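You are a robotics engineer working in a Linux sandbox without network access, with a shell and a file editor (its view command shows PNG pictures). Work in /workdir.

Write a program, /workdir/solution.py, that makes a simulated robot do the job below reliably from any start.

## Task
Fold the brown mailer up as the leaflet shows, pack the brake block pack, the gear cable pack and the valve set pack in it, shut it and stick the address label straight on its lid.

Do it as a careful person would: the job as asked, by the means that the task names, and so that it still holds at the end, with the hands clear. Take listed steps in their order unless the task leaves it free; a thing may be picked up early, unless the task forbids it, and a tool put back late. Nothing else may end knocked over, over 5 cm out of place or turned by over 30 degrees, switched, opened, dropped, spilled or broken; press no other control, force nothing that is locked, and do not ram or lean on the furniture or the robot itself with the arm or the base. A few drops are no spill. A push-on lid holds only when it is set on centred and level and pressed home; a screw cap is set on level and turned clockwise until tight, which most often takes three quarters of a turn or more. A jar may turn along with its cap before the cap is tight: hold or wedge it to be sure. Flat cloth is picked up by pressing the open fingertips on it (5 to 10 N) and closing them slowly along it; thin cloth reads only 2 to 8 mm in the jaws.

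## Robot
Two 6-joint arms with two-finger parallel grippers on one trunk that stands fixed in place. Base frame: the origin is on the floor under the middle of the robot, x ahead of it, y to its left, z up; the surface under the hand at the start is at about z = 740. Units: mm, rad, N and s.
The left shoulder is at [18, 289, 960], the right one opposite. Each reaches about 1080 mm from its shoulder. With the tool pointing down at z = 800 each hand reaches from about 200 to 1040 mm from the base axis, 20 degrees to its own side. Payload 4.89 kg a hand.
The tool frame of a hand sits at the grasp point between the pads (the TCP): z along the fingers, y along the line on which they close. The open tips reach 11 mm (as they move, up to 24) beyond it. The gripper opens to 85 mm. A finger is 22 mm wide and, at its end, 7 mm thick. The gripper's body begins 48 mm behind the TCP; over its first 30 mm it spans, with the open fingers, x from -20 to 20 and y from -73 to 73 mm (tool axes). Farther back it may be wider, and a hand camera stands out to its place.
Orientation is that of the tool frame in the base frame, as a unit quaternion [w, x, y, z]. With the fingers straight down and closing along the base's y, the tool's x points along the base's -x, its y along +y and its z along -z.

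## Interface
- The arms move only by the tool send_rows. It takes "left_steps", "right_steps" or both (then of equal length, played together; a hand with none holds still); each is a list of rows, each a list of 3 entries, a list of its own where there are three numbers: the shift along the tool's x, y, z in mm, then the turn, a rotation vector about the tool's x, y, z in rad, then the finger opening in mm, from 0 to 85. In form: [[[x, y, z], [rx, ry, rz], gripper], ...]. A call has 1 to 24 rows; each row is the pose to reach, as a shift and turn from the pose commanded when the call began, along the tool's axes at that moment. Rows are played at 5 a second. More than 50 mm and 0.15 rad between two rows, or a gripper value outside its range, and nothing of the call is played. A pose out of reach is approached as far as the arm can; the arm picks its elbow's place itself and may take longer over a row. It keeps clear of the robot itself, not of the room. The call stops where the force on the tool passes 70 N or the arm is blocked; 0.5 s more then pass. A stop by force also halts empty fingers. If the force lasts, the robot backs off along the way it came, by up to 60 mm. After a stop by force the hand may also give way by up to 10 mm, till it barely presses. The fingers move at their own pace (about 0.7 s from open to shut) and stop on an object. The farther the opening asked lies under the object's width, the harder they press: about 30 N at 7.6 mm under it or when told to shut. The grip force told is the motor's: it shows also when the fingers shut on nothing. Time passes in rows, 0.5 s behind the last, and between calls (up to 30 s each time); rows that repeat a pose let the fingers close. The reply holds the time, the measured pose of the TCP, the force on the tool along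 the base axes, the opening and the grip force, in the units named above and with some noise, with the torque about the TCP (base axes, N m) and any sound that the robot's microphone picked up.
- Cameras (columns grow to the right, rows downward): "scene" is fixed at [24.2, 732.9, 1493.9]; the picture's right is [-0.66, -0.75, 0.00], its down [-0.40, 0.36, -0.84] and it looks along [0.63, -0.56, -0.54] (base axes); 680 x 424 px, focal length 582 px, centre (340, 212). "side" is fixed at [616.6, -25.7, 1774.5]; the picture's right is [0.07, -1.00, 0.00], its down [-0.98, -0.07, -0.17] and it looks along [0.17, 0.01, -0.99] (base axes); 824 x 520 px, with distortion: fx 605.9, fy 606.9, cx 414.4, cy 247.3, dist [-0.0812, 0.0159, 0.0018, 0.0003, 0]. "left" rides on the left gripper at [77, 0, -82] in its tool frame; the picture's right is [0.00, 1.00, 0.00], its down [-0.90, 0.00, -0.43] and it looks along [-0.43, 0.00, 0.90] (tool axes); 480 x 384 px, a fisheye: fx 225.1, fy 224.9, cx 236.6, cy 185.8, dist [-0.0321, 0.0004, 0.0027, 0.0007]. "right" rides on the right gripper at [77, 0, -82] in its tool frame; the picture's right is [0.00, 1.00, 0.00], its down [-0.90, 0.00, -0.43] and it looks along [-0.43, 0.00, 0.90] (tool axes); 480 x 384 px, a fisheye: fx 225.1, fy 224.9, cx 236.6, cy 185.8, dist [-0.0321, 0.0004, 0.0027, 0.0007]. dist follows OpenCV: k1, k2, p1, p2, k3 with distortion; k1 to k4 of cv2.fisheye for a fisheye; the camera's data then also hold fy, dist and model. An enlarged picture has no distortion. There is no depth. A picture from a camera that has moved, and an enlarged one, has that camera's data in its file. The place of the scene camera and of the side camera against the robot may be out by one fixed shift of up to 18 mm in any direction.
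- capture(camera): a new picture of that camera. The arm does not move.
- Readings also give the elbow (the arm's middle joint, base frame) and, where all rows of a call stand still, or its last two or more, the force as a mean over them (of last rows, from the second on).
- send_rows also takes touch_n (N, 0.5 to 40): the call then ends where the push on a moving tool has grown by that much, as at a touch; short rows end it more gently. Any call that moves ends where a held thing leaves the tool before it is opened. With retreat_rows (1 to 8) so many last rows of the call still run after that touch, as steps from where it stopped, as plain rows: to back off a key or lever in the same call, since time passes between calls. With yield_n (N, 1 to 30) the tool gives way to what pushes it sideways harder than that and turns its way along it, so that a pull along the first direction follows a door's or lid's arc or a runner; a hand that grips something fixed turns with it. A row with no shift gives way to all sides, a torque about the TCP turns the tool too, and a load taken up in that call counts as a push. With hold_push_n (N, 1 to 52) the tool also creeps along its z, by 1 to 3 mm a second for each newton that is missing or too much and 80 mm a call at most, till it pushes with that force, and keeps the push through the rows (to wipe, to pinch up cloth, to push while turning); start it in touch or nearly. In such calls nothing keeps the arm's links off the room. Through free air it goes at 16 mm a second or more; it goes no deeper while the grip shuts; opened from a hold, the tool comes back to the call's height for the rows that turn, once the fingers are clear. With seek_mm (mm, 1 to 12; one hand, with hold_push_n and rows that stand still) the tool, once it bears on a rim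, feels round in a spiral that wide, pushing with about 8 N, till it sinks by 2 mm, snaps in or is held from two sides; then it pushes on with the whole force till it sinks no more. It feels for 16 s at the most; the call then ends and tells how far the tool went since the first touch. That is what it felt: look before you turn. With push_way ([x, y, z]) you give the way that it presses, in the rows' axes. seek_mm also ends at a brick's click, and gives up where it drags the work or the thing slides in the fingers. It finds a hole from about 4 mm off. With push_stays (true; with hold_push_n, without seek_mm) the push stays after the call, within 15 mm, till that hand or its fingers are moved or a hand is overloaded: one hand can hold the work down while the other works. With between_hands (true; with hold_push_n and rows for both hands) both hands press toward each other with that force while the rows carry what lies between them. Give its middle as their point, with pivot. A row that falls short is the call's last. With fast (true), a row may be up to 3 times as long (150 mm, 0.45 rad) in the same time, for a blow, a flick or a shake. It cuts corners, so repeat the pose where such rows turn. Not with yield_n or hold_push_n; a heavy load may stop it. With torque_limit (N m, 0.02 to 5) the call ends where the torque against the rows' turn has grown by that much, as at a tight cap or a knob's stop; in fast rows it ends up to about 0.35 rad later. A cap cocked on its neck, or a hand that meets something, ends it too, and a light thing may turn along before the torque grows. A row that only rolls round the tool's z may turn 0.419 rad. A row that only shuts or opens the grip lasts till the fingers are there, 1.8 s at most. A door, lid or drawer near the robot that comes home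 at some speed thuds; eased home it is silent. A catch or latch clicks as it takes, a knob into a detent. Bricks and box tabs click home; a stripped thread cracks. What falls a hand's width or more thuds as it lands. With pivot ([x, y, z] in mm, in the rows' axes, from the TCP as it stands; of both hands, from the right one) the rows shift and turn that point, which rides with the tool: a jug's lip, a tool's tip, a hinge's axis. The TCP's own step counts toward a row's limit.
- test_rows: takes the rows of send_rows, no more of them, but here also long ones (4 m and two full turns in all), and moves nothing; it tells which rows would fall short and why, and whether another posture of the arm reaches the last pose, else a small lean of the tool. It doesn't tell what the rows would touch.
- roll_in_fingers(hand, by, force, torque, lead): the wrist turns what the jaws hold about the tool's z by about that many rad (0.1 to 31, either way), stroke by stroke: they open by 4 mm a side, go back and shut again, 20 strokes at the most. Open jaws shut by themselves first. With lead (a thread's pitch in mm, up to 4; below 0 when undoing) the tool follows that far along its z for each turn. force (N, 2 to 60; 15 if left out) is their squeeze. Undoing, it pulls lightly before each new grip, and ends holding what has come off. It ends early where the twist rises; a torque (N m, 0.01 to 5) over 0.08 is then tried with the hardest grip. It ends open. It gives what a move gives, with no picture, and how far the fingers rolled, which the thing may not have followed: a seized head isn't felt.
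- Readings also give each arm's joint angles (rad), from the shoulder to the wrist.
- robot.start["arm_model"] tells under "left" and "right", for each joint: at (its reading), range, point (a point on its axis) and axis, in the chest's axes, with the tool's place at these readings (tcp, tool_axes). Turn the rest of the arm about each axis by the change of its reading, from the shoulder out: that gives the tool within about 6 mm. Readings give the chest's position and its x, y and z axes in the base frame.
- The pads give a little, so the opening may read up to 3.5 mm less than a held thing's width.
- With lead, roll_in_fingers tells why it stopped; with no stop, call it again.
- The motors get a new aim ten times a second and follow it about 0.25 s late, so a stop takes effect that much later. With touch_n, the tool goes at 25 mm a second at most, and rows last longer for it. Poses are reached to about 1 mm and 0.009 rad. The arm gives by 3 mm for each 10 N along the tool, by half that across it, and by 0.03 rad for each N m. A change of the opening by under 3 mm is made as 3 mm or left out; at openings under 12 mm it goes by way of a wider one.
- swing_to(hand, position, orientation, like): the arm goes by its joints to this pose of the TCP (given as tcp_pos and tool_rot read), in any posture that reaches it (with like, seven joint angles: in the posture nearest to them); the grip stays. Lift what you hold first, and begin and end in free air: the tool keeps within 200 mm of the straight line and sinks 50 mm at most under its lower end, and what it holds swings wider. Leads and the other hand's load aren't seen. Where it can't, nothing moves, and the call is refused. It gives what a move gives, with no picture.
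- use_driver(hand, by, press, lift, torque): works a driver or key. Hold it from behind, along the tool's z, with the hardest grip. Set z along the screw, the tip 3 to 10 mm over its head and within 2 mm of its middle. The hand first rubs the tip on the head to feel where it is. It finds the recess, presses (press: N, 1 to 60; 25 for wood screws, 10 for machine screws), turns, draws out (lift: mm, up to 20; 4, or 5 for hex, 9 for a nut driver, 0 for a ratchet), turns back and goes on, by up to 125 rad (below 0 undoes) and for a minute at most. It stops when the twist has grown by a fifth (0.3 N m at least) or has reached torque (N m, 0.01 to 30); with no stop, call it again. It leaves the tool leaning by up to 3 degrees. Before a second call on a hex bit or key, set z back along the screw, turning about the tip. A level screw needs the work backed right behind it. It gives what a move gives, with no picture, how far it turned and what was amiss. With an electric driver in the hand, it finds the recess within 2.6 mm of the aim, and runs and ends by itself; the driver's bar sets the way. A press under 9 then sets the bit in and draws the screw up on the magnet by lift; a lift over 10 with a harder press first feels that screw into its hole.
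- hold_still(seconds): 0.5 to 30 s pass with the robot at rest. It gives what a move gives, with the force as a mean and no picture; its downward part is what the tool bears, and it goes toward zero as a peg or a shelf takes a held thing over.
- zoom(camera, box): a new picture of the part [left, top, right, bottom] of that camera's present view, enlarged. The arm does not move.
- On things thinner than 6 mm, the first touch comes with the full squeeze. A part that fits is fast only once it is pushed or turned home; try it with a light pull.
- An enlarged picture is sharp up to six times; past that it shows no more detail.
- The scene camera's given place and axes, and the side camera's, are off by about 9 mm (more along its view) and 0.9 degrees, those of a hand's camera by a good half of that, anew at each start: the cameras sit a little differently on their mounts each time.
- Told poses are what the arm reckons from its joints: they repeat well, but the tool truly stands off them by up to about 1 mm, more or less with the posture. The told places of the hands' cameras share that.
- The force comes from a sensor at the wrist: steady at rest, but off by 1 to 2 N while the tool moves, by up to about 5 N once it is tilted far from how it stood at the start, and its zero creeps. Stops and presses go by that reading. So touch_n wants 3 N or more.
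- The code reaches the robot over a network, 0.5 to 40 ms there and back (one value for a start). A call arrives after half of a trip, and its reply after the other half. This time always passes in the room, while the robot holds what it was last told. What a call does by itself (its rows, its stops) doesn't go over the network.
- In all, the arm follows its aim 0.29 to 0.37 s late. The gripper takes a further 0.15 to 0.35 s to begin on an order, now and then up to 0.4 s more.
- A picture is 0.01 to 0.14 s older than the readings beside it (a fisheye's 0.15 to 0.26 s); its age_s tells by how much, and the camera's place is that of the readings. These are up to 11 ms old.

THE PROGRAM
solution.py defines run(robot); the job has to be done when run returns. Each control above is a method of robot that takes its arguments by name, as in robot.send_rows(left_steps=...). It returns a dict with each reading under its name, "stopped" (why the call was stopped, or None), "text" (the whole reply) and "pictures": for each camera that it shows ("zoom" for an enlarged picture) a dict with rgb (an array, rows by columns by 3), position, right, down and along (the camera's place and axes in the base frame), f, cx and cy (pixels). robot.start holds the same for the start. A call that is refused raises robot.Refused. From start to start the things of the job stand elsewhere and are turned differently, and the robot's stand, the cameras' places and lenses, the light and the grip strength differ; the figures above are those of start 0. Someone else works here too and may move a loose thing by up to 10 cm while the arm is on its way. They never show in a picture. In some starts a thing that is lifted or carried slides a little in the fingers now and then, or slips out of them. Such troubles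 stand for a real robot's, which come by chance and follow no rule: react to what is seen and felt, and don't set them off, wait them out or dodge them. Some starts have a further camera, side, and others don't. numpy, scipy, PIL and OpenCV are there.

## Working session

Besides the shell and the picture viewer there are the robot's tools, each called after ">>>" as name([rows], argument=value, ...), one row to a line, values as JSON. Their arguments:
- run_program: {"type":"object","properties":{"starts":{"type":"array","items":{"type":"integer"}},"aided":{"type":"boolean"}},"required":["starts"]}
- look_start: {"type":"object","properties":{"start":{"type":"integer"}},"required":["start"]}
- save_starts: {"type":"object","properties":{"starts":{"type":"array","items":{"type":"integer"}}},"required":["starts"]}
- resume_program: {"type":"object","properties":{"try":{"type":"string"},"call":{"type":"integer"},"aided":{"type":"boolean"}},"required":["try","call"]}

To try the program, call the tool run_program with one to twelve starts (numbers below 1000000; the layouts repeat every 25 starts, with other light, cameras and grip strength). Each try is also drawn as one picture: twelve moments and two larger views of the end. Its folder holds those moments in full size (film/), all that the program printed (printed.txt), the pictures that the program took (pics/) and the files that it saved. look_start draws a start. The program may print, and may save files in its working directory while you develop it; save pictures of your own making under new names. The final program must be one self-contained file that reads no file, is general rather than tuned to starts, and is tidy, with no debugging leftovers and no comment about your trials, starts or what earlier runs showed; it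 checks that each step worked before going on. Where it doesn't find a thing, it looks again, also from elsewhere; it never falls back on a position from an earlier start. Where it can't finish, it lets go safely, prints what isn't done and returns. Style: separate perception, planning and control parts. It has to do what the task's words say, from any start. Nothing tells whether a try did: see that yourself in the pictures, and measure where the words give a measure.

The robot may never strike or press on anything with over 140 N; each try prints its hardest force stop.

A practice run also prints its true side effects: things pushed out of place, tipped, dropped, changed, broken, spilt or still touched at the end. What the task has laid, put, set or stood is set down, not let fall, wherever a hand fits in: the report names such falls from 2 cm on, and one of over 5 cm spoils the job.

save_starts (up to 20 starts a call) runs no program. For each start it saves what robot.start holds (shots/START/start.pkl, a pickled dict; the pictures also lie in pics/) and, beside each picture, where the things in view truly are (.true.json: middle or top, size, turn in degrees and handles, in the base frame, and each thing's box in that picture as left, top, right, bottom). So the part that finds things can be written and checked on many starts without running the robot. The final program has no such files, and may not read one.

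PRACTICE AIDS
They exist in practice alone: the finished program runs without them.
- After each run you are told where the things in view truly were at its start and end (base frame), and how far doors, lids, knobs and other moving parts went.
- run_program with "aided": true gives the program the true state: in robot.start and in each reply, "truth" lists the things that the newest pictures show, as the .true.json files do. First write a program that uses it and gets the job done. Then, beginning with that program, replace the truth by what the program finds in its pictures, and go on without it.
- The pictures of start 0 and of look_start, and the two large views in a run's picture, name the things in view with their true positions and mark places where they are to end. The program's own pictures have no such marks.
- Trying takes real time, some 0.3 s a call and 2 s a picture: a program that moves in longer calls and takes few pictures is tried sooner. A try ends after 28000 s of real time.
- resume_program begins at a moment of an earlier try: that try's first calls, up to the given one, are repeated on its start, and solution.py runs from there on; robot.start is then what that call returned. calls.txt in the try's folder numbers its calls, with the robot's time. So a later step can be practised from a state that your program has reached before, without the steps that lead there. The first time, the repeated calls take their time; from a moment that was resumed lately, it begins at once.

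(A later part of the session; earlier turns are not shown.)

```bash
cd /workdir; cat src/3_planning.py
```

```text
# ======================================================================================
# Planning: hand paths in the frames of the things, and room on the table
# ======================================================================================
# Paths at the mailer are written for the right hand at the right side; mirrored() gives
# the left hand's. Card springs back, so each crease is bent past its mark and held there.

Waypoint = namedtuple('Waypoint', 'pose opening step wait')
Hold = namedtuple('Hold', 'pose opening force', defaults=(0, 20))

SETTING_TIME = 3.0
FINGER_TIME = 0.8


def path(poses, step=40, opening=None, wait=0.0):
    """Waypoints through the poses at step mm a row, resting at the last one for wait seconds."""
    poses = list(poses)
    openings = [opening] * len(poses) if np.ndim(opening) == 0 else opening
    waits = [0.0] * (len(poses) - 1) + [wait]
    return [Waypoint(frame, width, step, rest) for frame, width, rest in zip(poses, openings, waits)]


def placed(frame, waypoints):
    return [point._replace(pose=frame @ point.pose) for point in waypoints]


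def mirrored(frame):
    return np.diag([-1.0, 1, 1, 1]) @ frame @ np.diag([1.0, -1, 1, 1])


def for_hand(hand, frame):
    return frame if hand == 'right' else mirrored(frame)


def attitude(lean, towards, camera):
    """A hand leaning from upright towards one azimuth, with its camera at another."""
    (sin, cos), (y, x) = sin_cos(lean), sin_cos(towards)
    return axes((-sin * x, -sin * y, -cos), np.array([*sin_cos(camera)[::-1], 0]))


def tool(point, rotation, opening=0, offset=(0, 0, 0)):
    """The hand's pose with the middle of its fingertips, moved by offset, at the point."""
    return pose(point - rotation @ np.add(offset, (0, 0, tip_length(opening))), rotation)


def fingertip(point, push, rotation):
    """The shut hand just touching, in the direction push, the plane through the point."""
    tip = np.vstack([finger_points(0, finger) for finger in (1, -1)]) - (0, 0, tip_length(0))
    reach = (tip[tip[:, 2] >= -12] @ rotation.T @ push).max()
    return tool(point - reach * push, rotation)


def against(folds, name, spot, rotation, opening=0, finger=0, offset=(0, 0, 0)):
    """The hand with a fingertip (0 for both) against a panel's outer face, at a spot of the flat mailer."""
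    panel = panel_frames(folds)[name]
    hand = tool(apply(panel, (*spot, 0)), rotation, opening, np.add(offset, (0, finger * (opening / 2 + 3), 0)))
    points = np.vstack([finger_points(opening, side) for side in (1, -1) if side * finger >= 0])
    points = apply(inverse(panel) @ hand, points)
    depth = points[PANELS[name].slab.distance(points) <= 0, 2].max()
    return pose(-depth * panel[:3, 2]) @ hand


def drawn_back(frame, height):
    """The hand drawn back along its own axis until it is at least this high over the table."""
    return frame @ shift(z=min(0, (TABLE + height - frame[2, 3]) / min(frame[2, 2], -0.5)))


def along_keys(keys, count):
    """Even steps from each row of numbers to the next."""
    return [row for a, b in zip(keys, keys[1:]) for row in np.linspace(a, b, count)]


# ---- Places to look from

HOME = tool((235, -35, 190), attitude(22, 0, -90))
LOOKOUTS = (tool((90, -40, 230), attitude(5, 0, -120)), tool((150, 30, 240), attitude(10, 0, -10)),
            tool((330, 40, 200), attitude(10, -90, -90)))


def over_thing(thing, height):
    """A pose from which the hand's camera sees a thing on the table from nearby."""
    x, y = thing[:2, 3]
    lean = np.interp(x, [780, 1000], [0, 30])
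    return tool((x - 2 * lean, y, TABLE + height), attitude(lean, 180, 180))


# ---- The long walls. The mailer's front overhangs the table, so a finger gets under it.

BACK_WALL_HOLD = Hold(fingertip((10, 88, CARD), DOWN, attitude(20, 180, 180)))
FLAT_HOLD = Hold(fingertip((-15, 25, CARD), DOWN, attitude(40, 180, 180)))
BASE_HOLD = Hold(fingertip((10, -7, CARD), DOWN, attitude(40, 180, -90)), force=21)
SIDE_HOLD = Hold(tool((-172, 9, CARD), attitude(21, 180, 180), 56, (11, 0, 0)), opening=56)


def ramp(angle, hinge, length, lean, depth=10, press=0.0):
    """The fingertip under a panel that points to the front from its hinge, raised by angle."""
    rotation = attitude(lean, -90, -90)
    sin, cos = sin_cos(angle)
    normal, outward = np.array([0, sin, cos]), np.array([0, -cos, sin])
    if angle < 90 - lean:
        return tool(hinge + length * outward - CARD / 2 * normal, rotation, offset=(-11, 0, -depth))
    return fingertip(hinge + (length - depth) * outward + (press - CARD / 2) * normal, normal, rotation)


def behind(angle, radius, x, rotation, bend=0.0, press=0.0):
    """The fingertip behind the back wall, or behind the lid, which leads the wall by bend."""
    wall = min(radius, 58.8)
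    sin, cos = sin_cos(angle)
    point = np.array([x, 54 + wall * cos, CARD / 2 + wall * sin])
    if radius > wall:
        sin, cos = sin_cos(angle + bend)
        point += (radius - wall) * np.array([0, cos, sin])
    normal = np.array([0, -sin, cos])
    return fingertip(point + (press - CARD / 2) * normal, normal, rotation)


def plan_back_crease():
    """Rock the base up about the back crease, so that the lid later stands off the table."""
    def under(angle):
        return ramp(angle, (38, 54, CARD / 2), 167, min(45, 82 - angle), depth=14)

    start, end = shift(y=-22) @ under(-3), shift(y=-30) @ under(14)
    return (path([raised(start, 130), raised(start, 60)], opening=0) + path([start], 15)
            + path(map(under, span(-3, 62, 4)), 15, wait=SETTING_TIME)
            + path([*map(under, span(62, 14, 6)), end], 20) + path([shift(y=-20, z=100) @ end]))


def plan_front_wall():
    def under(angle, press=0.0):
        return ramp(angle, (38, -54, CARD / 2), 58.8, np.interp(angle, [45, 120], [45, 15]), press=press)

    start = shift(y=-22) @ under(-8)
    return (path([raised(start, 130), raised(start, 60)], opening=0) + path([start, under(-8)], 15)
            + path([*map(under, span(-8, 155, 5)), under(155, 4.5)], 8, wait=SETTING_TIME)
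            + path([*map(under, span(155, 75, 10)), shift(y=-15, z=70) @ under(75)]))


def at_wing(angle, bend):
    """The fingertip against the far edge of the right wing, with the back wall at angle."""
    rotation = attitude(20, 0, 0)
    if angle + bend >= 90:
        return behind(angle, 133, 97, rotation, bend)
    (wall_sin, wall_cos), (sin, cos) = sin_cos(angle), sin_cos(angle + bend)
    point = (97, 54 + 58.8 * wall_cos + 92 * cos + CARD / 2 * sin, CARD / 2 + 58.8 * wall_sin + 92 * sin - 18)
    return fingertip(point, np.array([0, -1.0, 0]), rotation)


def reach_wing(angle):
    start = shift(y=15) @ at_wing(angle, 0)
    return path([shift(x=110, z=100) @ start, raised(start, 70), start], opening=0)


def plan_back_lift(rest):
    """Pull the lid up from its rest angle, so that the back wall stays half raised."""
    low = rest - 7
    return (reach_wing(low)
            + path([at_wing(a, min(10, a - low)) for a in span(low, 82, 4)], 14, wait=SETTING_TIME)
            + path([at_wing(a, 0) for a in span(85, 33, 6)], 20) + reach_wing(33)[::-1])


def on_back_wall(angle, radius=48, press=0.0):
    return behind(angle, radius, 37, attitude(35, 55, 0), press=press)


def plan_back_wall(rest):
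    """Pull the lid over to the front, slide down to the back wall and press that far over."""
    def slide(part):
        rotation = attitude(20 + 15 * part, 55 * part, 0)
        return behind(124 + 14 * part, 133 - 85 * part, 97 - 60 * min(1, 1.5 * part), rotation, 10 * (1 - part))

    low = rest - 8
    return (reach_wing(low) + path([at_wing(a, min(10, a - low)) for a in span(low, 124, 4)], 14)
            + path(map(slide, np.linspace(0, 1, 14)), 10)
            + path([*map(on_back_wall, span(138, 155, 3)), on_back_wall(155, press=4.5)], wait=SETTING_TIME))


def plan_lid_recline():
    """The left hand leaves its hold and bends the lid back, while the back wall is pressed over."""
    def under(angle):
        sin, cos = sin_cos(155)
        return ramp(angle, (-25, 54 + 58.8 * cos, CARD / 2 + 58.8 * sin), 157.5, min(45, 85 - angle), depth=14)

    start, end = shift(y=-25) @ under(20), shift(y=-40) @ under(38)
    return (path([raised(SIDE_HOLD.pose, 40)])
            + path([shift(-30, -130, 60) @ SIDE_HOLD.pose, shift(x=-120) @ start, start], opening=0)
            + path(map(under, span(20, 76, 4)), 15, wait=SETTING_TIME)
            + path([*map(under, span(76, 38, 6)), end], 20) + path([shift(x=-170, z=40) @ end]))


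def plan_back_release():
    ease = [on_back_wall(155 - 65 * part, 48 - 20 * part) for part in np.linspace(0, 1, 8)]
    away = tool((115, 95, 30), attitude(36, 25, 0))
    return path([*ease, shift(25, 16) @ ease[-1], away], 12) + path([shift(x=100, z=60) @ away], 22)


# ---- The ears and the side walls

INSIDE_HOLD = Hold(fingertip((-38, 0, CARD), DOWN, attitude(11, 205, -122)))
FIRM_INSIDE_HOLD = INSIDE_HOLD._replace(force=28)
STANDING = {'front wall': 88, 'back wall': 88, 'lid': -22}
INNER_FINGER = 1
SPREAD = 44


def plan_ears():
    def back_ear(angle):
        lean, towards = np.interp(angle, [20, 80], [45, 40]), np.interp(angle, [-35, 20, 80, 150], [30, 5, -10, -55])
        rotation = attitude(lean, towards, np.interp(angle, [0, 80], [-125, -100]))
        return against({**STANDING, 'right back ear': angle}, 'right back ear', (125, 76), rotation)

    def front_ear(angle):
        rotation = attitude(np.interp(angle, [60, 150], [24, 38]), np.interp(angle, [110, 150], [0, 12]), -100)
        return against({**STANDING, 'right front ear': angle}, 'right front ear', (125, -76), rotation)

    waypoints = []
    for ear, outward in ((back_ear, 8), (front_ear, -8)):
        start = shift(35, outward) @ ear(-35)
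        waypoints += (path([shift(x=50, z=90) @ start, raised(start, 30)], opening=0) + path([start], 15)
                      + path(map(ear, span(-35, 149, 8)), 14, wait=SETTING_TIME)
                      + path([*map(ear, span(149, 70, 12)), shift(x=60, z=70) @ ear(70)], 25))
    return waypoints


def plan_uprighting():
    """Folding the ears pulls the long walls outwards: nudge them back."""
    def back(angle):
        return against({'back wall': angle}, 'back wall', (84, 88), attitude(55, 20, -140))

    def front(angle):
        return against({'front wall': angle}, 'front wall', (70, -100), attitude(30, -50, -100))

    return (path([shift(70, 10, 70) @ back(74), shift(x=40) @ back(74), back(74)], opening=0)
            + path([back(94)], 5, wait=0.4) + path([back(80), shift(x=60) @ back(80)], 20)
            + path([shift(x=90, z=30) @ front(72), front(72)])
            + path([front(94)], 5, wait=0.4) + path([front(70), shift(x=50, z=30) @ front(70)], 20))


def plan_side_crease():
    """Lift the side by its overhanging front edge, so that its far end stays off the table."""
    def under(angle):
        rotation = attitude(58, np.interp(angle, [15, 65], [-90, -60]), -90)
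        return against({'right outer wall': angle}, 'right outer wall', (142, -55.5), rotation, offset=(-11, 0, -12))

    start, end = shift(y=-25) @ under(-8), shift(y=-35) @ under(16)
    return (path([shift(x=40, z=130) @ start, raised(start, 40)], opening=0) + path([start], 20)
            + path(map(under, span(-8, 66, 4)), 12, wait=SETTING_TIME)
            + path([*map(under, span(66, 16, 6)), end], 20) + path([shift(40, -20, 110) @ end]))


def plan_side_wall(rest):
    """Raise the side from its rest angle, roll its inner wall over the ears and down into the box."""
    def heave(angle):
        opening = np.interp(angle, [55, 85], [0, SPREAD])
        spot = (np.interp(angle, [15, 50], [208, 193]), 0)
        rotation = attitude(np.interp(angle, [35, 90], [45, 25]), 0, -90)
        return against({'right outer wall': angle}, 'right inner wall', spot, rotation, opening, INNER_FINGER), opening

    def roll(angle):
        rotation = attitude(np.interp(angle, [0, 60, 110], [25, 15, 8]), 0, -90)
        folds = {'right outer wall': 90, 'right wall top': angle}
        return against(folds, 'right inner wall', (195, 0), rotation, SPREAD, INNER_FINGER)

    low = rest - 7
    poses, openings = zip(*map(heave, span(low, 90, 4)))
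    start = shift(x=28) @ poses[0]
    return (path([shift(x=20, z=110) @ start, raised(start, 40)], opening=0) + path([start], 15)
            + path(poses, 12, openings) + path(map(roll, span(0, 80, 5)), 8)
            + path([inner_finger(*key) for key in ((52, 55, 6), (53, 20, 0), (56, 11, -5), (66, 11, -5))], 6))


def inner_finger(x, z, lean):
    return tool((x, 0, z), attitude(lean, 0, -90), SPREAD, (0, INNER_FINGER * SPREAD / 2, 0))


def plan_side_latch():
    """Push the inner wall out and down, then press on the wall's top: the tabs click into the base."""
    def on_top(z):
        return tool((87.5, 0, z), attitude(0, 0, -90))

    out_and_down = ((66, 11, -5), (72, 13, -5), (92, 22, -5), (93, 23, -5), (94, 18, -5), (95, 9, -5))
    return (path([inner_finger(*key) for key in out_and_down], 2, SPREAD, wait=0.4)
            + path([inner_finger(72, 12, -5), inner_finger(72, 75, 0)])
            + path([on_top(72)], opening=0, wait=FINGER_TIME) + path([on_top(55)], 3, wait=0.8)
            + path([on_top(110)]))


# ---- The packs

GRIP_DEPTH = 8.5
CARRY_HEIGHT = 30
Slot = namedtuple('Slot', 'x tilt')
# The outer packs go in tilted, so that the hand leans clear of the side walls. The fingers
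# find no room beside the middle one, which is let go just above its neighbours.
SLOTS = dict(zip(PACKS, (Slot(-49, -12), Slot(44, 12), Slot(-5, 0))))
SLOT_Y = 6


def pack_grip(pack):
    """The hand's pose in the frame of the pack that it holds."""
    return tool((0, 0, pack.height - GRIP_DEPTH), attitude(0, 0, 0), pack.width)


def pack_in_box(pack):
    """The pose at which a pack is let go in the mailer."""
    x, tilt = SLOTS[pack]
    sin = sin_cos(tilt)[0]
    height = CARD + 1 + abs(sin) * pack.width / 2 if tilt else CARD + 19.5 - (pack.height - GRIP_DEPTH)
    return shift(x, SLOT_Y, height) @ turn((0, 1, 0), -tilt) @ planar(0, 0, -90)


def above_slot(pack):
    return shift(x=-np.sign(SLOTS[pack].tilt) * 12, z=55) @ pack_in_box(pack)


def grips(pack, frame):
    """The pack's pose as seen from either end, the one with the hand's camera towards the robot first."""
    return sorted((frame, frame @ planar(0, 0, 180)), key=lambda end: end[0, 0] + 0.3 * end[1, 0])


def shoving_poses(pack, frame):
    """Ways to set the shut fingertips on the middle of a pack."""
    top = apply(frame, (0, 0, pack.height))
    return [fingertip(top, DOWN, attitude(lean, towards, camera))
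            for lean, towards, camera in ((10, 180, 180), (25, 180, 180), (25, -135, -135), (35, 180, -120),
                                          (35, -90, -90), (35, -135, -60))]


def plan_carry(pack, start):
    """The pack's way, in the mailer's frame: low over the table, round the lid and up over the side wall."""
    lifted = raised(start, CARRY_HEIGHT)
    aside = shift(x=max(0, 260 - start[0, 3])) @ lifted
    return [lifted, aside, pose((260, 0, CARRY_HEIGHT), start[:3, :3]), planar(175, 0, -90, CARRY_HEIGHT),
            planar(165, 0, -90, 78), raised(above_slot(pack), 15)]


def hand_gap(frame, opening, points):
    """How near a hand at this pose comes to the points."""
    balls = hand_balls(opening)
    gaps = np.linalg.norm(apply(frame, balls[:, :3])[:, None] - points, axis=2) - balls[:, 3:]
    return gaps.min(initial=np.inf)


# ---- The lid

OPEN_BOX = {'front wall': 90, 'back wall': 90,
            **{f'{side} {name}': 90 for side in HANDS
               for name in ('front ear', 'back ear', 'outer wall', 'wall top', 'inner wall')}}
WALL_PINCH = tool((90, -13, 40), attitude(30, -90, -90))
FRONT_PINCH = tool((35, -54, 40), attitude(0, 0, 0))
RIM_HOLD = Hold(tool((-95, -5, 62), attitude(23, 180, 180), 60, (-3, 0, 0)), opening=60, force=22)


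def lid_frames(lid, tuck=0.0):
    return panel_frames({**OPEN_BOX, 'lid': lid, 'tuck': tuck})


def lid_pinch(lid):
    """The left jaws across the top of the lid, reaching over the tuck."""
    return lid_frames(lid)['lid'] @ tool((10, 209, CARD / 2), attitude(90, 102, 180))


def plan_lid_pinch(lid):
    """Ends with the left jaws shut on the lid."""
    pinch = lid_pinch(lid)
    return (path([shift(x=-200, z=80) @ pinch, raised(pinch, 80)], opening=60) + path([pinch], 20)
            + path([pinch], opening=0, wait=FINGER_TIME))


def plan_lid_uprighting(lid):
    """The left hand takes the reclining lid where it can reach it, and bends it upright."""
    pinch = shift(y=28) @ lid_pinch(0)
    return (path([shift(x=-200, z=90) @ pinch, raised(pinch, 90)], opening=85) + path([pinch], 20)
            + path([lid_pinch(0)], 5, 4) + path([lid_pinch(0)], opening=0, wait=FINGER_TIME)
            + path(map(lid_pinch, span(0, 25, 4)), wait=SETTING_TIME) + path(map(lid_pinch, span(25, 0, 4))))


def plan_lid_release():
    pinch = lid_pinch(0)
    return path([pinch], opening=50, wait=FINGER_TIME) + path([raised(pinch, 80), shift(x=-200, z=80) @ pinch])


def plan_wing():
    def push(angle):
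        lean, towards = np.interp(angle, [90, 160], [40, 56]), np.interp(angle, [-5, 90, 160], [20, -30, -72])
        rotation = attitude(lean, towards, np.interp(angle, [0, 160], [-70, -10]))
        return against({**OPEN_BOX, 'right wing': angle}, 'right wing', (119, 170), rotation)

    start = shift(y=12) @ push(-10)
    return (path([shift(x=70) @ start, start], opening=0)
            + path(map(push, span(-10, 160, 8)), 12, wait=SETTING_TIME)
            + path([*map(push, span(160, 75, 12)), shift(x=70) @ push(75)], 25))


def tuck_pinch(lid, tuck):
    return lid_frames(lid, tuck)['tuck'] @ tool((0, 242, CARD / 2), attitude(90, 90, 0))


def plan_tuck(lid):
    """Twist the tuck over, and pull the lid forward by it so that it stays leaning over the box."""
    pinch, end = tuck_pinch(lid, 0), tuck_pinch(20, 46)
    twist_over = along_keys(((lid, 0), (-6, 91)), 16)
    pull = along_keys(((-6, 91), (25, 52), (46, 39)), 7)
    ease = along_keys(((46, 39), (20, 46)), 8)
    back_off = end @ shift(z=-50)
    return (path([shift(x=200, z=42) @ pinch, raised(pinch, 42)], opening=40) + path([pinch], 15)
            + path([pinch], opening=0, wait=FINGER_TIME)
            + path([tuck_pinch(*key) for key in twist_over], wait=SETTING_TIME)
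            + path([tuck_pinch(*key) for key in pull], wait=SETTING_TIME)
            + path([tuck_pinch(*key) for key in ease]) + path([end], opening=40, wait=FINGER_TIME)
            + path([back_off, shift(x=150, z=30) @ back_off]))


def astride_corner(lid, tuck, lean, slack=0.0):
    """The pose and opening with one fingertip on the tuck and the other on the lid."""
    frames, rotation = lid_frames(lid, tuck), attitude(lean, -90, 0)
    across = rotation[:, 1] * np.sign(rotation[1, 1])
    on_tuck, crease = apply(frames['tuck'], (0, 248.5, 0)), apply(frames['lid'], (0, 217.5, 0))
    normal = frames['lid'][:3, 2]
    opening = float(np.clip((crease - on_tuck) @ normal / (across @ normal) + slack, 0, 85))
    return tool(on_tuck + across * opening / 2, rotation, opening), opening


def on_lid(lid, opening, press=0.0):
    """The pose and opening with the rear fingertip on the lid."""
    rotation = attitude(25, -90, 0)
    across = rotation[:, 1] * np.sign(rotation[1, 1])
    point = apply(lid_frames(lid)['lid'], (0, 177.5, press))
    return tool(point - across * opening / 2, rotation, opening), opening


def plan_shutting(lid, tuck):
    """Curl the tuck under between the fingers, lead it in behind the front wall and press the lid down."""
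    keys = ((lid, tuck, 0, 12), (max(lid, 40), max(tuck, 55), 0, 10), (48, 80, 5, 6), (50, 121, 18, 0),
            (62, 121, 25, 0), (70, 116, 25, 0))
    poses, openings = zip(*[astride_corner(*key) for key in along_keys(keys, 7)])
    presses, press_openings = zip(on_lid(71, 56), on_lid(76, 66), on_lid(90, 66), on_lid(90, 66, 5))
    return (path([shift(x=170, z=60) @ poses[0], raised(poses[0], 50)], opening=openings[0])
            + path(poses[:1], 15) + path(poses, 8, openings) + path(presses, 3, press_openings, wait=SETTING_TIME)
            + path([raised(presses[-1], 25)], 8) + path([raised(presses[-1], 90)]))


# ---- The label

LABEL_SPOT = shift(x=18, z=60.4) @ turn((1, 0, 0), 1.3)
LABEL_DROOP = 32


def nip(y=-26.0, z=0.0):
    """The jaws above and below the label's lower end."""
    return tool((0, y, z), attitude(62, -90, 180))


def plan_label_nip():
    start = nip(-66, 4)
    return (path([raised(start @ shift(z=-40), 70), start], opening=30) + path([nip(z=4)], 10)
            + path([nip(z=4)], opening=0, wait=FINGER_TIME))


def plan_label_peel():
    return path([nip(-24, 14), nip(-20, 29), nip(-18, 54)], 5) + path([nip(-18, 94)], 10)


def laying(angle):
    """The jaws with the label's far end on the lid and the label rising to them at angle."""
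    sin, cos = sin_cos(angle)
    return nip(38 - 64.5 * cos, 64.5 * sin)


def thumb(y, z):
    return tool((0, y, z), attitude(15, 0, -90))


def plan_dabs():
    """Press the label down, spot by spot, from the end that is already stuck."""
    waypoints = []
    for y in (25, 11, -3, -17, -30):
        waypoints += path([thumb(y, 12)], 15) + path([thumb(y, -3)], 5, wait=0.6) + path([thumb(y, 12)], 8)
    return waypoints


# ---- Room on the table

OVERHANG = 21
BALANCE = shift(y=55)
OVERDRAG = 1.25
LOW_SWEEP = Slab(rectangle(-255, 255, -120, 30), 0)
HIGH_SWEEP = Slab([(-350, -120), (350, -120), (350, 30), (270, 190), (-270, 190), (-350, 30)], 0)


class Room:
    """Plans where on the table the flat mailer is folded and by which way it is dragged there.

    edge is a frame on the table's front edge, turned like a mailer whose front is along it.
    """

    CELL, HALF = 4, 100

    def __init__(self, edge):
        self.edge = edge
        cells = np.arange(-self.HALF, self.HALF + 1) * self.CELL
        grid = np.stack(np.meshgrid(cells, cells, indexing='ij'), axis=-1)
        self.field = np.min([panel.slab.distance(grid) for panel in PANELS.values()], axis=0)
        self.corners = np.vstack([panel.slab.rims[0] for panel in PANELS.values()])[::4]

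    def station(self, along, inset=0.0):
        """The mailer's pose at a place along the edge, with its front overhanging unless it is inset."""
        return self.edge @ shift(along, 54 - OVERHANG + inset)

    def depth(self, points):
        """How far points lie behind the table's edge."""
        return apply(inverse(self.edge), points)[..., 1]

    def along(self, thing):
        return apply(inverse(self.edge), thing[:3, 3])[0]

    def gaps(self, mailers, points):
        """How near the flat mailer comes to each point, over all these poses."""
        local = np.einsum('mji,mpj->mpi', mailers[:, :3, :3], points - mailers[:, None, :3, 3])
        cells = np.clip(np.rint(local[..., :2] / self.CELL).astype(int) + self.HALF, 0, 2 * self.HALF)
        return self.field[cells[..., 0], cells[..., 1]].min(axis=0)

    @staticmethod
    def leg(start, end, parts):
        """Poses on the way from start to end, turning about the mailer's point of balance."""
        a, b = start @ BALANCE, end @ BALANCE
        yaw, by = yaw_of(a), yaw_of(inverse(a) @ b)
        return np.array([planar(*(a + part * (b - a))[:2, 3], yaw + part * by, TABLE) @ inverse(BALANCE)
                         for part in parts])

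    @staticmethod
    def length(start, end):
        distance, angle = apart(start @ BALANCE, end @ BALANCE)
        return distance + 2.6 * angle

    def routes(self, mailer, station):
        """Ways to the station, as lists of poses: straight, or by a place where the mailer turns."""
        yield [mailer, station]
        start, end = mailer @ BALANCE, station @ BALANCE
        by = yaw_of(inverse(start) @ end)
        for x, y, part in product((-40, 0, 40, 80), (-80, -40, 0, 40, 80), (0, 0.5, 1)):
            via = planar(end[0, 3] + x, (start[1, 3] + end[1, 3]) / 2 + y, yaw_of(start) + part * by, TABLE)
            yield [mailer, via @ inverse(BALANCE), station]

    def sweep(self, route):
        return np.vstack([self.leg(a, b, span(0, 1, 14 / (1 + self.length(a, b)))) for a, b in zip(route, route[1:])])

    def in_the_way(self, route, sweep, thing, margin):
        """Whether the mailer on its route, or a hand at the station, comes too near a thing's points."""
        at_start = self.gaps(sweep[:1], thing).min()
        return (self.gaps(sweep, thing).min() < min(margin, at_start - 4)
                or LOW_SWEEP.distance(apply(inverse(route[-1]), thing)).min() < margin)

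    def plan(self, mailer, packs, label, places=None):
        """The best route to a station, and the packs that have to make way for it."""
        stand = solid_points([(label @ STAND_FOOT[0], STAND_FOOT[1])])[::3]
        tall = solid_points([(label, LABEL)])
        things = {pack: solid_points([(frame, pack.slab)])[::4] for pack, frame in packs.items()}
        farthest = max(self.depth(apply(mailer, self.corners)).max(), 320) + 10
        best = (np.inf, None, None)
        for along in places or range(-60, 150, 15):
            station = self.station(along)
            if HIGH_SWEEP.distance(apply(inverse(station), tall)).min() < 15:
                continue
            for route in self.routes(mailer, station):
                cost = sum(self.length(a, b) + 80 for a, b in zip(route, route[1:])) + 0.5 * abs(along)
                if cost >= best[0]:
                    continue
                sweep = self.sweep(route)
                reach = max(self.depth(apply(frame, self.corners)).max() for frame in sweep[::2])
                if reach > farthest or self.in_the_way(route, sweep, stand, 20):
                    continue
                blocking = [pack for pack, points in things.items() if self.in_the_way(route, sweep, points, 15)]
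                best = min(best, (cost + 500 * len(blocking), route, blocking), key=lambda option: option[0])
        if best[1] is None:
            raise Trouble('there is no room to bring the mailer to the edge of the table')
        return best[1:]

    def parking(self, pack, packs, mailer, suits):
        """The nearest pose that suits, to which a pack can be shoved without meeting anything."""
        start = packs[pack]
        others = [(frame, other.slab) for other, frame in packs.items() if other is not pack]
        outermost = max(self.along(frame) for frame in packs.values()) + 50
        offsets = sorted(product(range(-200, 201, 15), repeat=2), key=lambda offset: np.hypot(*offset))
        for x, y in offsets[1:]:
            spot = shift(x, y) @ start
            if self.along(spot) > outermost or self.depth(spot[:3, 3]) < 65:
                continue
            way = [solid_points([(blend(start, spot, part), pack.slab)])[::4] for part in np.linspace(0, 1, 7)]
            gaps = [min(slab.distance(apply(inverse(frame), points)).min() for frame, slab in others + mailer)
                    for points in way]
            if min(gaps) >= min(10, gaps[0] - 1) and gaps[-1] > 30 and suits(spot):
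                return spot
        raise Trouble(f'there is no free place for the {pack.name}')

    def packing_stations(self, packs, label):
        """Poses for the erected box, wholly on the table, the best placed between packs and label first."""
        by_packs = min(self.along(frame) for frame in packs.values()) - 250
        by_label = self.along(label) + 220
        places = sorted(range(-60, 61, 10), key=lambda along: max(0, along - by_packs)
                        + 3 * max(0, by_label - along) + 0.2 * abs(along))
        return [self.station(along, inset=OVERHANG + 10) for along in places]

    def stroke(self, mailer, goal, folds):
        """For each hand, the fingertip's points for one drag of the mailer towards the goal.

        The fingertips slip on the card, so they go farther than the mailer is to go.
        """
        frames = panel_frames({**folds, 'base': 0})
        flat = [panel.slab for name, panel in PANELS.items() if frames[name][2, 2] > 0.99]

        def inside(points, margin):
            return np.min([slab.distance(points) for slab in flat], axis=0) < -margin

        spots = np.array([(x, y, CARD) for x in range(-200, 201, 10) for y in range(-100, 251, 10)], float)
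        spots = spots[inside(spots, 20)]
        for longest in (130, 70, 35):
            part = min(1.0, longest / max(self.length(mailer, goal), 1))
            poses = self.leg(mailer, goal, np.linspace(0, part * OVERDRAG, 14))
            slip = inverse(self.leg(mailer, goal, [part])[0]) @ poses[-1]
            tracks = np.stack([apply(frame, spots[inside(apply(slip, spots), 5)]) for frame in poses], axis=1)
            tracks = tracks[(self.depth(tracks).min(axis=1) > 15) & (tracks[..., 0].max(axis=1) < 900)]
            offsets = tracks[:, None] - tracks[None]
            spread = np.minimum(offsets[..., 1].min(axis=2), 260) - 0.1 * np.abs(offsets[..., 0]).max(axis=2)
            if spread.max(initial=0) > 180:
                return dict(zip(HANDS, tracks[list(np.unravel_index(spread.argmax(), spread.shape))]))
        raise Trouble('the hands find no places to drag the mailer by')
```

```bash
cd /workdir; cat src/4_control.py
```

```text
# ======================================================================================
# Control: checked moves, touches and readings
# ======================================================================================

class Rig:
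    """Moves the hands through waypoints in the base frame and keeps the latest readings."""

    ROW_TIME = 0.2
    ROW_TURN = 7.5
    ROWS_A_CALL = 24
    STIFFNESS = 2.5

    def __init__(self, robot):
        self.robot = robot
        self.reading = robot.start
        self.arms = {hand: Arm(robot.start, hand) for hand in HANDS}
        self.commanded = {hand: self.measured(hand) for hand in HANDS}
        self.aim = dict(self.commanded)
        self.opening = {hand: min(85.0, self.width(hand)) for hand in HANDS}
        self.table_front = 550.0
        self.heard = ''
        self.at_rest = True

    def measured(self, hand):
        w, x, y, z = self.reading[f'{hand}_tool_rot']
        return pose(self.reading[f'{hand}_tcp_pos'], Rotation.from_quat([x, y, z, w]).as_matrix())

    def joints(self, hand):
        return np.array(self.reading[f'{hand}_joint angles'])[Arm.MOVING]

    def width(self, hand):
        return self.reading[f'{hand}_grip_width']

    def squeeze(self, hand):
        return self.reading[f'{hand}_finger_force']

    def lift_force(self, hand):
        return self.reading[f'{hand}_contact_force'][2]

    def balls(self):
        """Balls that cover both arms and hands as they stand."""
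        parts = []
        for hand in HANDS:
            fingers = hand_balls(self.width(hand))
            parts += [self.arms[hand].balls(self.joints(hand)),
                      np.column_stack([apply(self.measured(hand), fingers[:, :3]), fingers[:, 3]])]
        return np.vstack(parts)

    def picture(self, camera):
        """A picture is a little old when it comes, so the arms first come to rest."""
        if not self.at_rest:
            self.reading, self.at_rest = self.robot.hold_still(seconds=0.5), True
        return self.robot.capture(camera=camera)['pictures'][camera]

    def rows(self, start, opening, waypoints):
        """The poses and openings, one for each row, that lead through the waypoints."""
        rows = []
        for point in waypoints:
            distance, angle = apart(start, point.pose)
            count = max(1, int(np.ceil(max(distance / point.step, angle / self.ROW_TURN) - 1e-6)))
            goal = opening if point.opening is None else point.opening
            rows += [(blend(start, point.pose, part), opening + part * (goal - opening))
                     for part in np.arange(1, count + 1) / count]
            rows += [rows[-1]] * round(point.wait / self.ROW_TIME)
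            start, opening = point.pose, goal
        return rows

    def reaches(self, hand, target):
        joints = self.joints(hand)
        for part in np.linspace(0, 1, 7)[1:]:
            joints = self.arms[hand].solve(blend(self.aim[hand], target, part), joints)
            if joints is None:
                return False
        return joints[2] > 0.25

    def check(self, rows):
        """Refuse rows that are out of reach, or bring an arm to the table or to the other arm."""
        joints = {hand: self.joints(hand) for hand in HANDS}
        balls = {hand: self.arms[hand].balls(joints[hand]) for hand in HANDS}
        count = len(rows['left'])
        for index in (*range(1, count - 1, 2), count - 1):
            for hand in HANDS:
                solved = self.arms[hand].solve(rows[hand][index][0], joints[hand])
                if solved is None:
                    raise Trouble(f'a path is out of reach of the {hand} arm')
                if solved is not joints[hand]:
                    joints[hand], balls[hand] = solved, self.arms[hand].balls(solved)
                x, _, z, radius = balls[hand].T
                if (np.hypot(np.maximum(self.table_front - x, 0), np.maximum(z - TABLE, 0)) < radius + 5).any():
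                    raise Trouble(f'a path would bring the {hand} arm to the table')
            left, right = balls['left'], balls['right']
            if (np.linalg.norm(left[:, None, :3] - right[:, :3], axis=2) < left[:, 3:] + right[:, 3]).any():
                raise Trouble('a path would bring the arms together')

    def move(self, paths, **options):
        """Play the hands' paths together. Tells whether a touch that was asked for ended the move."""
        rows = self.in_step({hand: self.rows(self.aim[hand], self.opening[hand], paths.get(hand, []))
                             for hand in HANDS})
        self.check(rows)
        self.at_rest, resumed = False, 0
        while rows['left']:
            stop, played = self.send({hand: rows[hand][:self.ROWS_A_CALL] for hand in HANDS}, paths, options)
            rows = {hand: rows[hand][played:] for hand in HANDS}
            if not stop:
                continue
            if 'left the tool' in stop and resumed < 8:
                # This stop also comes when a finger leaves the card; the job checks its own grips.
                resumed += 1
                lead = {hand: self.rows(self.commanded[hand], rows[hand][0][1], path([rows[hand][0][0]], 20))
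                        for hand in HANDS}
                rows = {hand: first + rows[hand][1:] for hand, first in self.in_step(lead).items()}
                continue
            self.aim.update({hand: self.commanded[hand] for hand in paths})
            if 'touch_n' in options and 'asked' in stop:
                return True
            self.aim = dict(self.commanded)
            raise Trouble(stop)
        return False

    def in_step(self, rows):
        """Both hands' rows at one length: a hand that is done stays where it is."""
        count = max(map(len, rows.values()))
        last = {hand: rows[hand][-1] if rows[hand] else (self.aim[hand], self.opening[hand]) for hand in HANDS}
        return {hand: rows[hand] + [last[hand]] * (count - len(rows[hand])) for hand in HANDS}

    def send(self, rows, moving, options):
        """One call. Gives why it was stopped, if it was, and how many rows were completed."""
        steps = {}
        for hand in HANDS:
            here = self.commanded[hand]
            if hand in moving or not np.array_equal(here, rows[hand][0][0]):
                steps[f'{hand}_steps'] = [[apply(inverse(here), frame[:3, 3]).tolist(), twist(here, frame).tolist(),
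                                           float(np.clip(opening, 0, 85))] for frame, opening in rows[hand]]
        self.reading = self.robot.send_rows(**steps, **options)
        self.heard += ''.join(re.findall(r'heard:(.*)', self.reading['text']))
        stop, last = self.reading['stopped'], len(rows['left'])
        row = re.search(r'in row (\d+)', stop or '')
        last = min(int(row.group(1)), last) if row else last
        for hand in HANDS:
            self.aim[hand], self.opening[hand] = rows[hand][last - 1]
            self.commanded[hand] = self.measured(hand) if stop else self.aim[hand]
        if not stop:
            for hand in HANDS:
                if apart(self.aim[hand], self.measured(hand))[0] > 30:
                    raise Trouble(f'the {hand} hand did not get where it was sent')
        return stop, last - 1 if stop else last

    def grip(self, hand, opening):
        self.move({hand: path([self.aim[hand]], opening=opening, wait=FINGER_TIME)})

    def feel(self, hand, target, force=4):
        """Go slowly towards the target. Tells whether the hand touched something on its way."""
        return self.move({hand: path([target], 8)}, touch_n=force)

    def bear_down(self, hand, force, idle):
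        """Press down with about this force; idle is what the sensor read before the touch."""
        for _ in range(4):
            missing = force - (self.lift_force(hand) - idle)
            if abs(missing) < 0.12 * force:
                return
            self.move({hand: path([raised(self.aim[hand], -missing / self.STIFFNESS)], 4, wait=0.2)})
        if abs(force - (self.lift_force(hand) - idle)) > 0.4 * force:
            raise Trouble(f'the {hand} hand finds nothing firm to press on')
```

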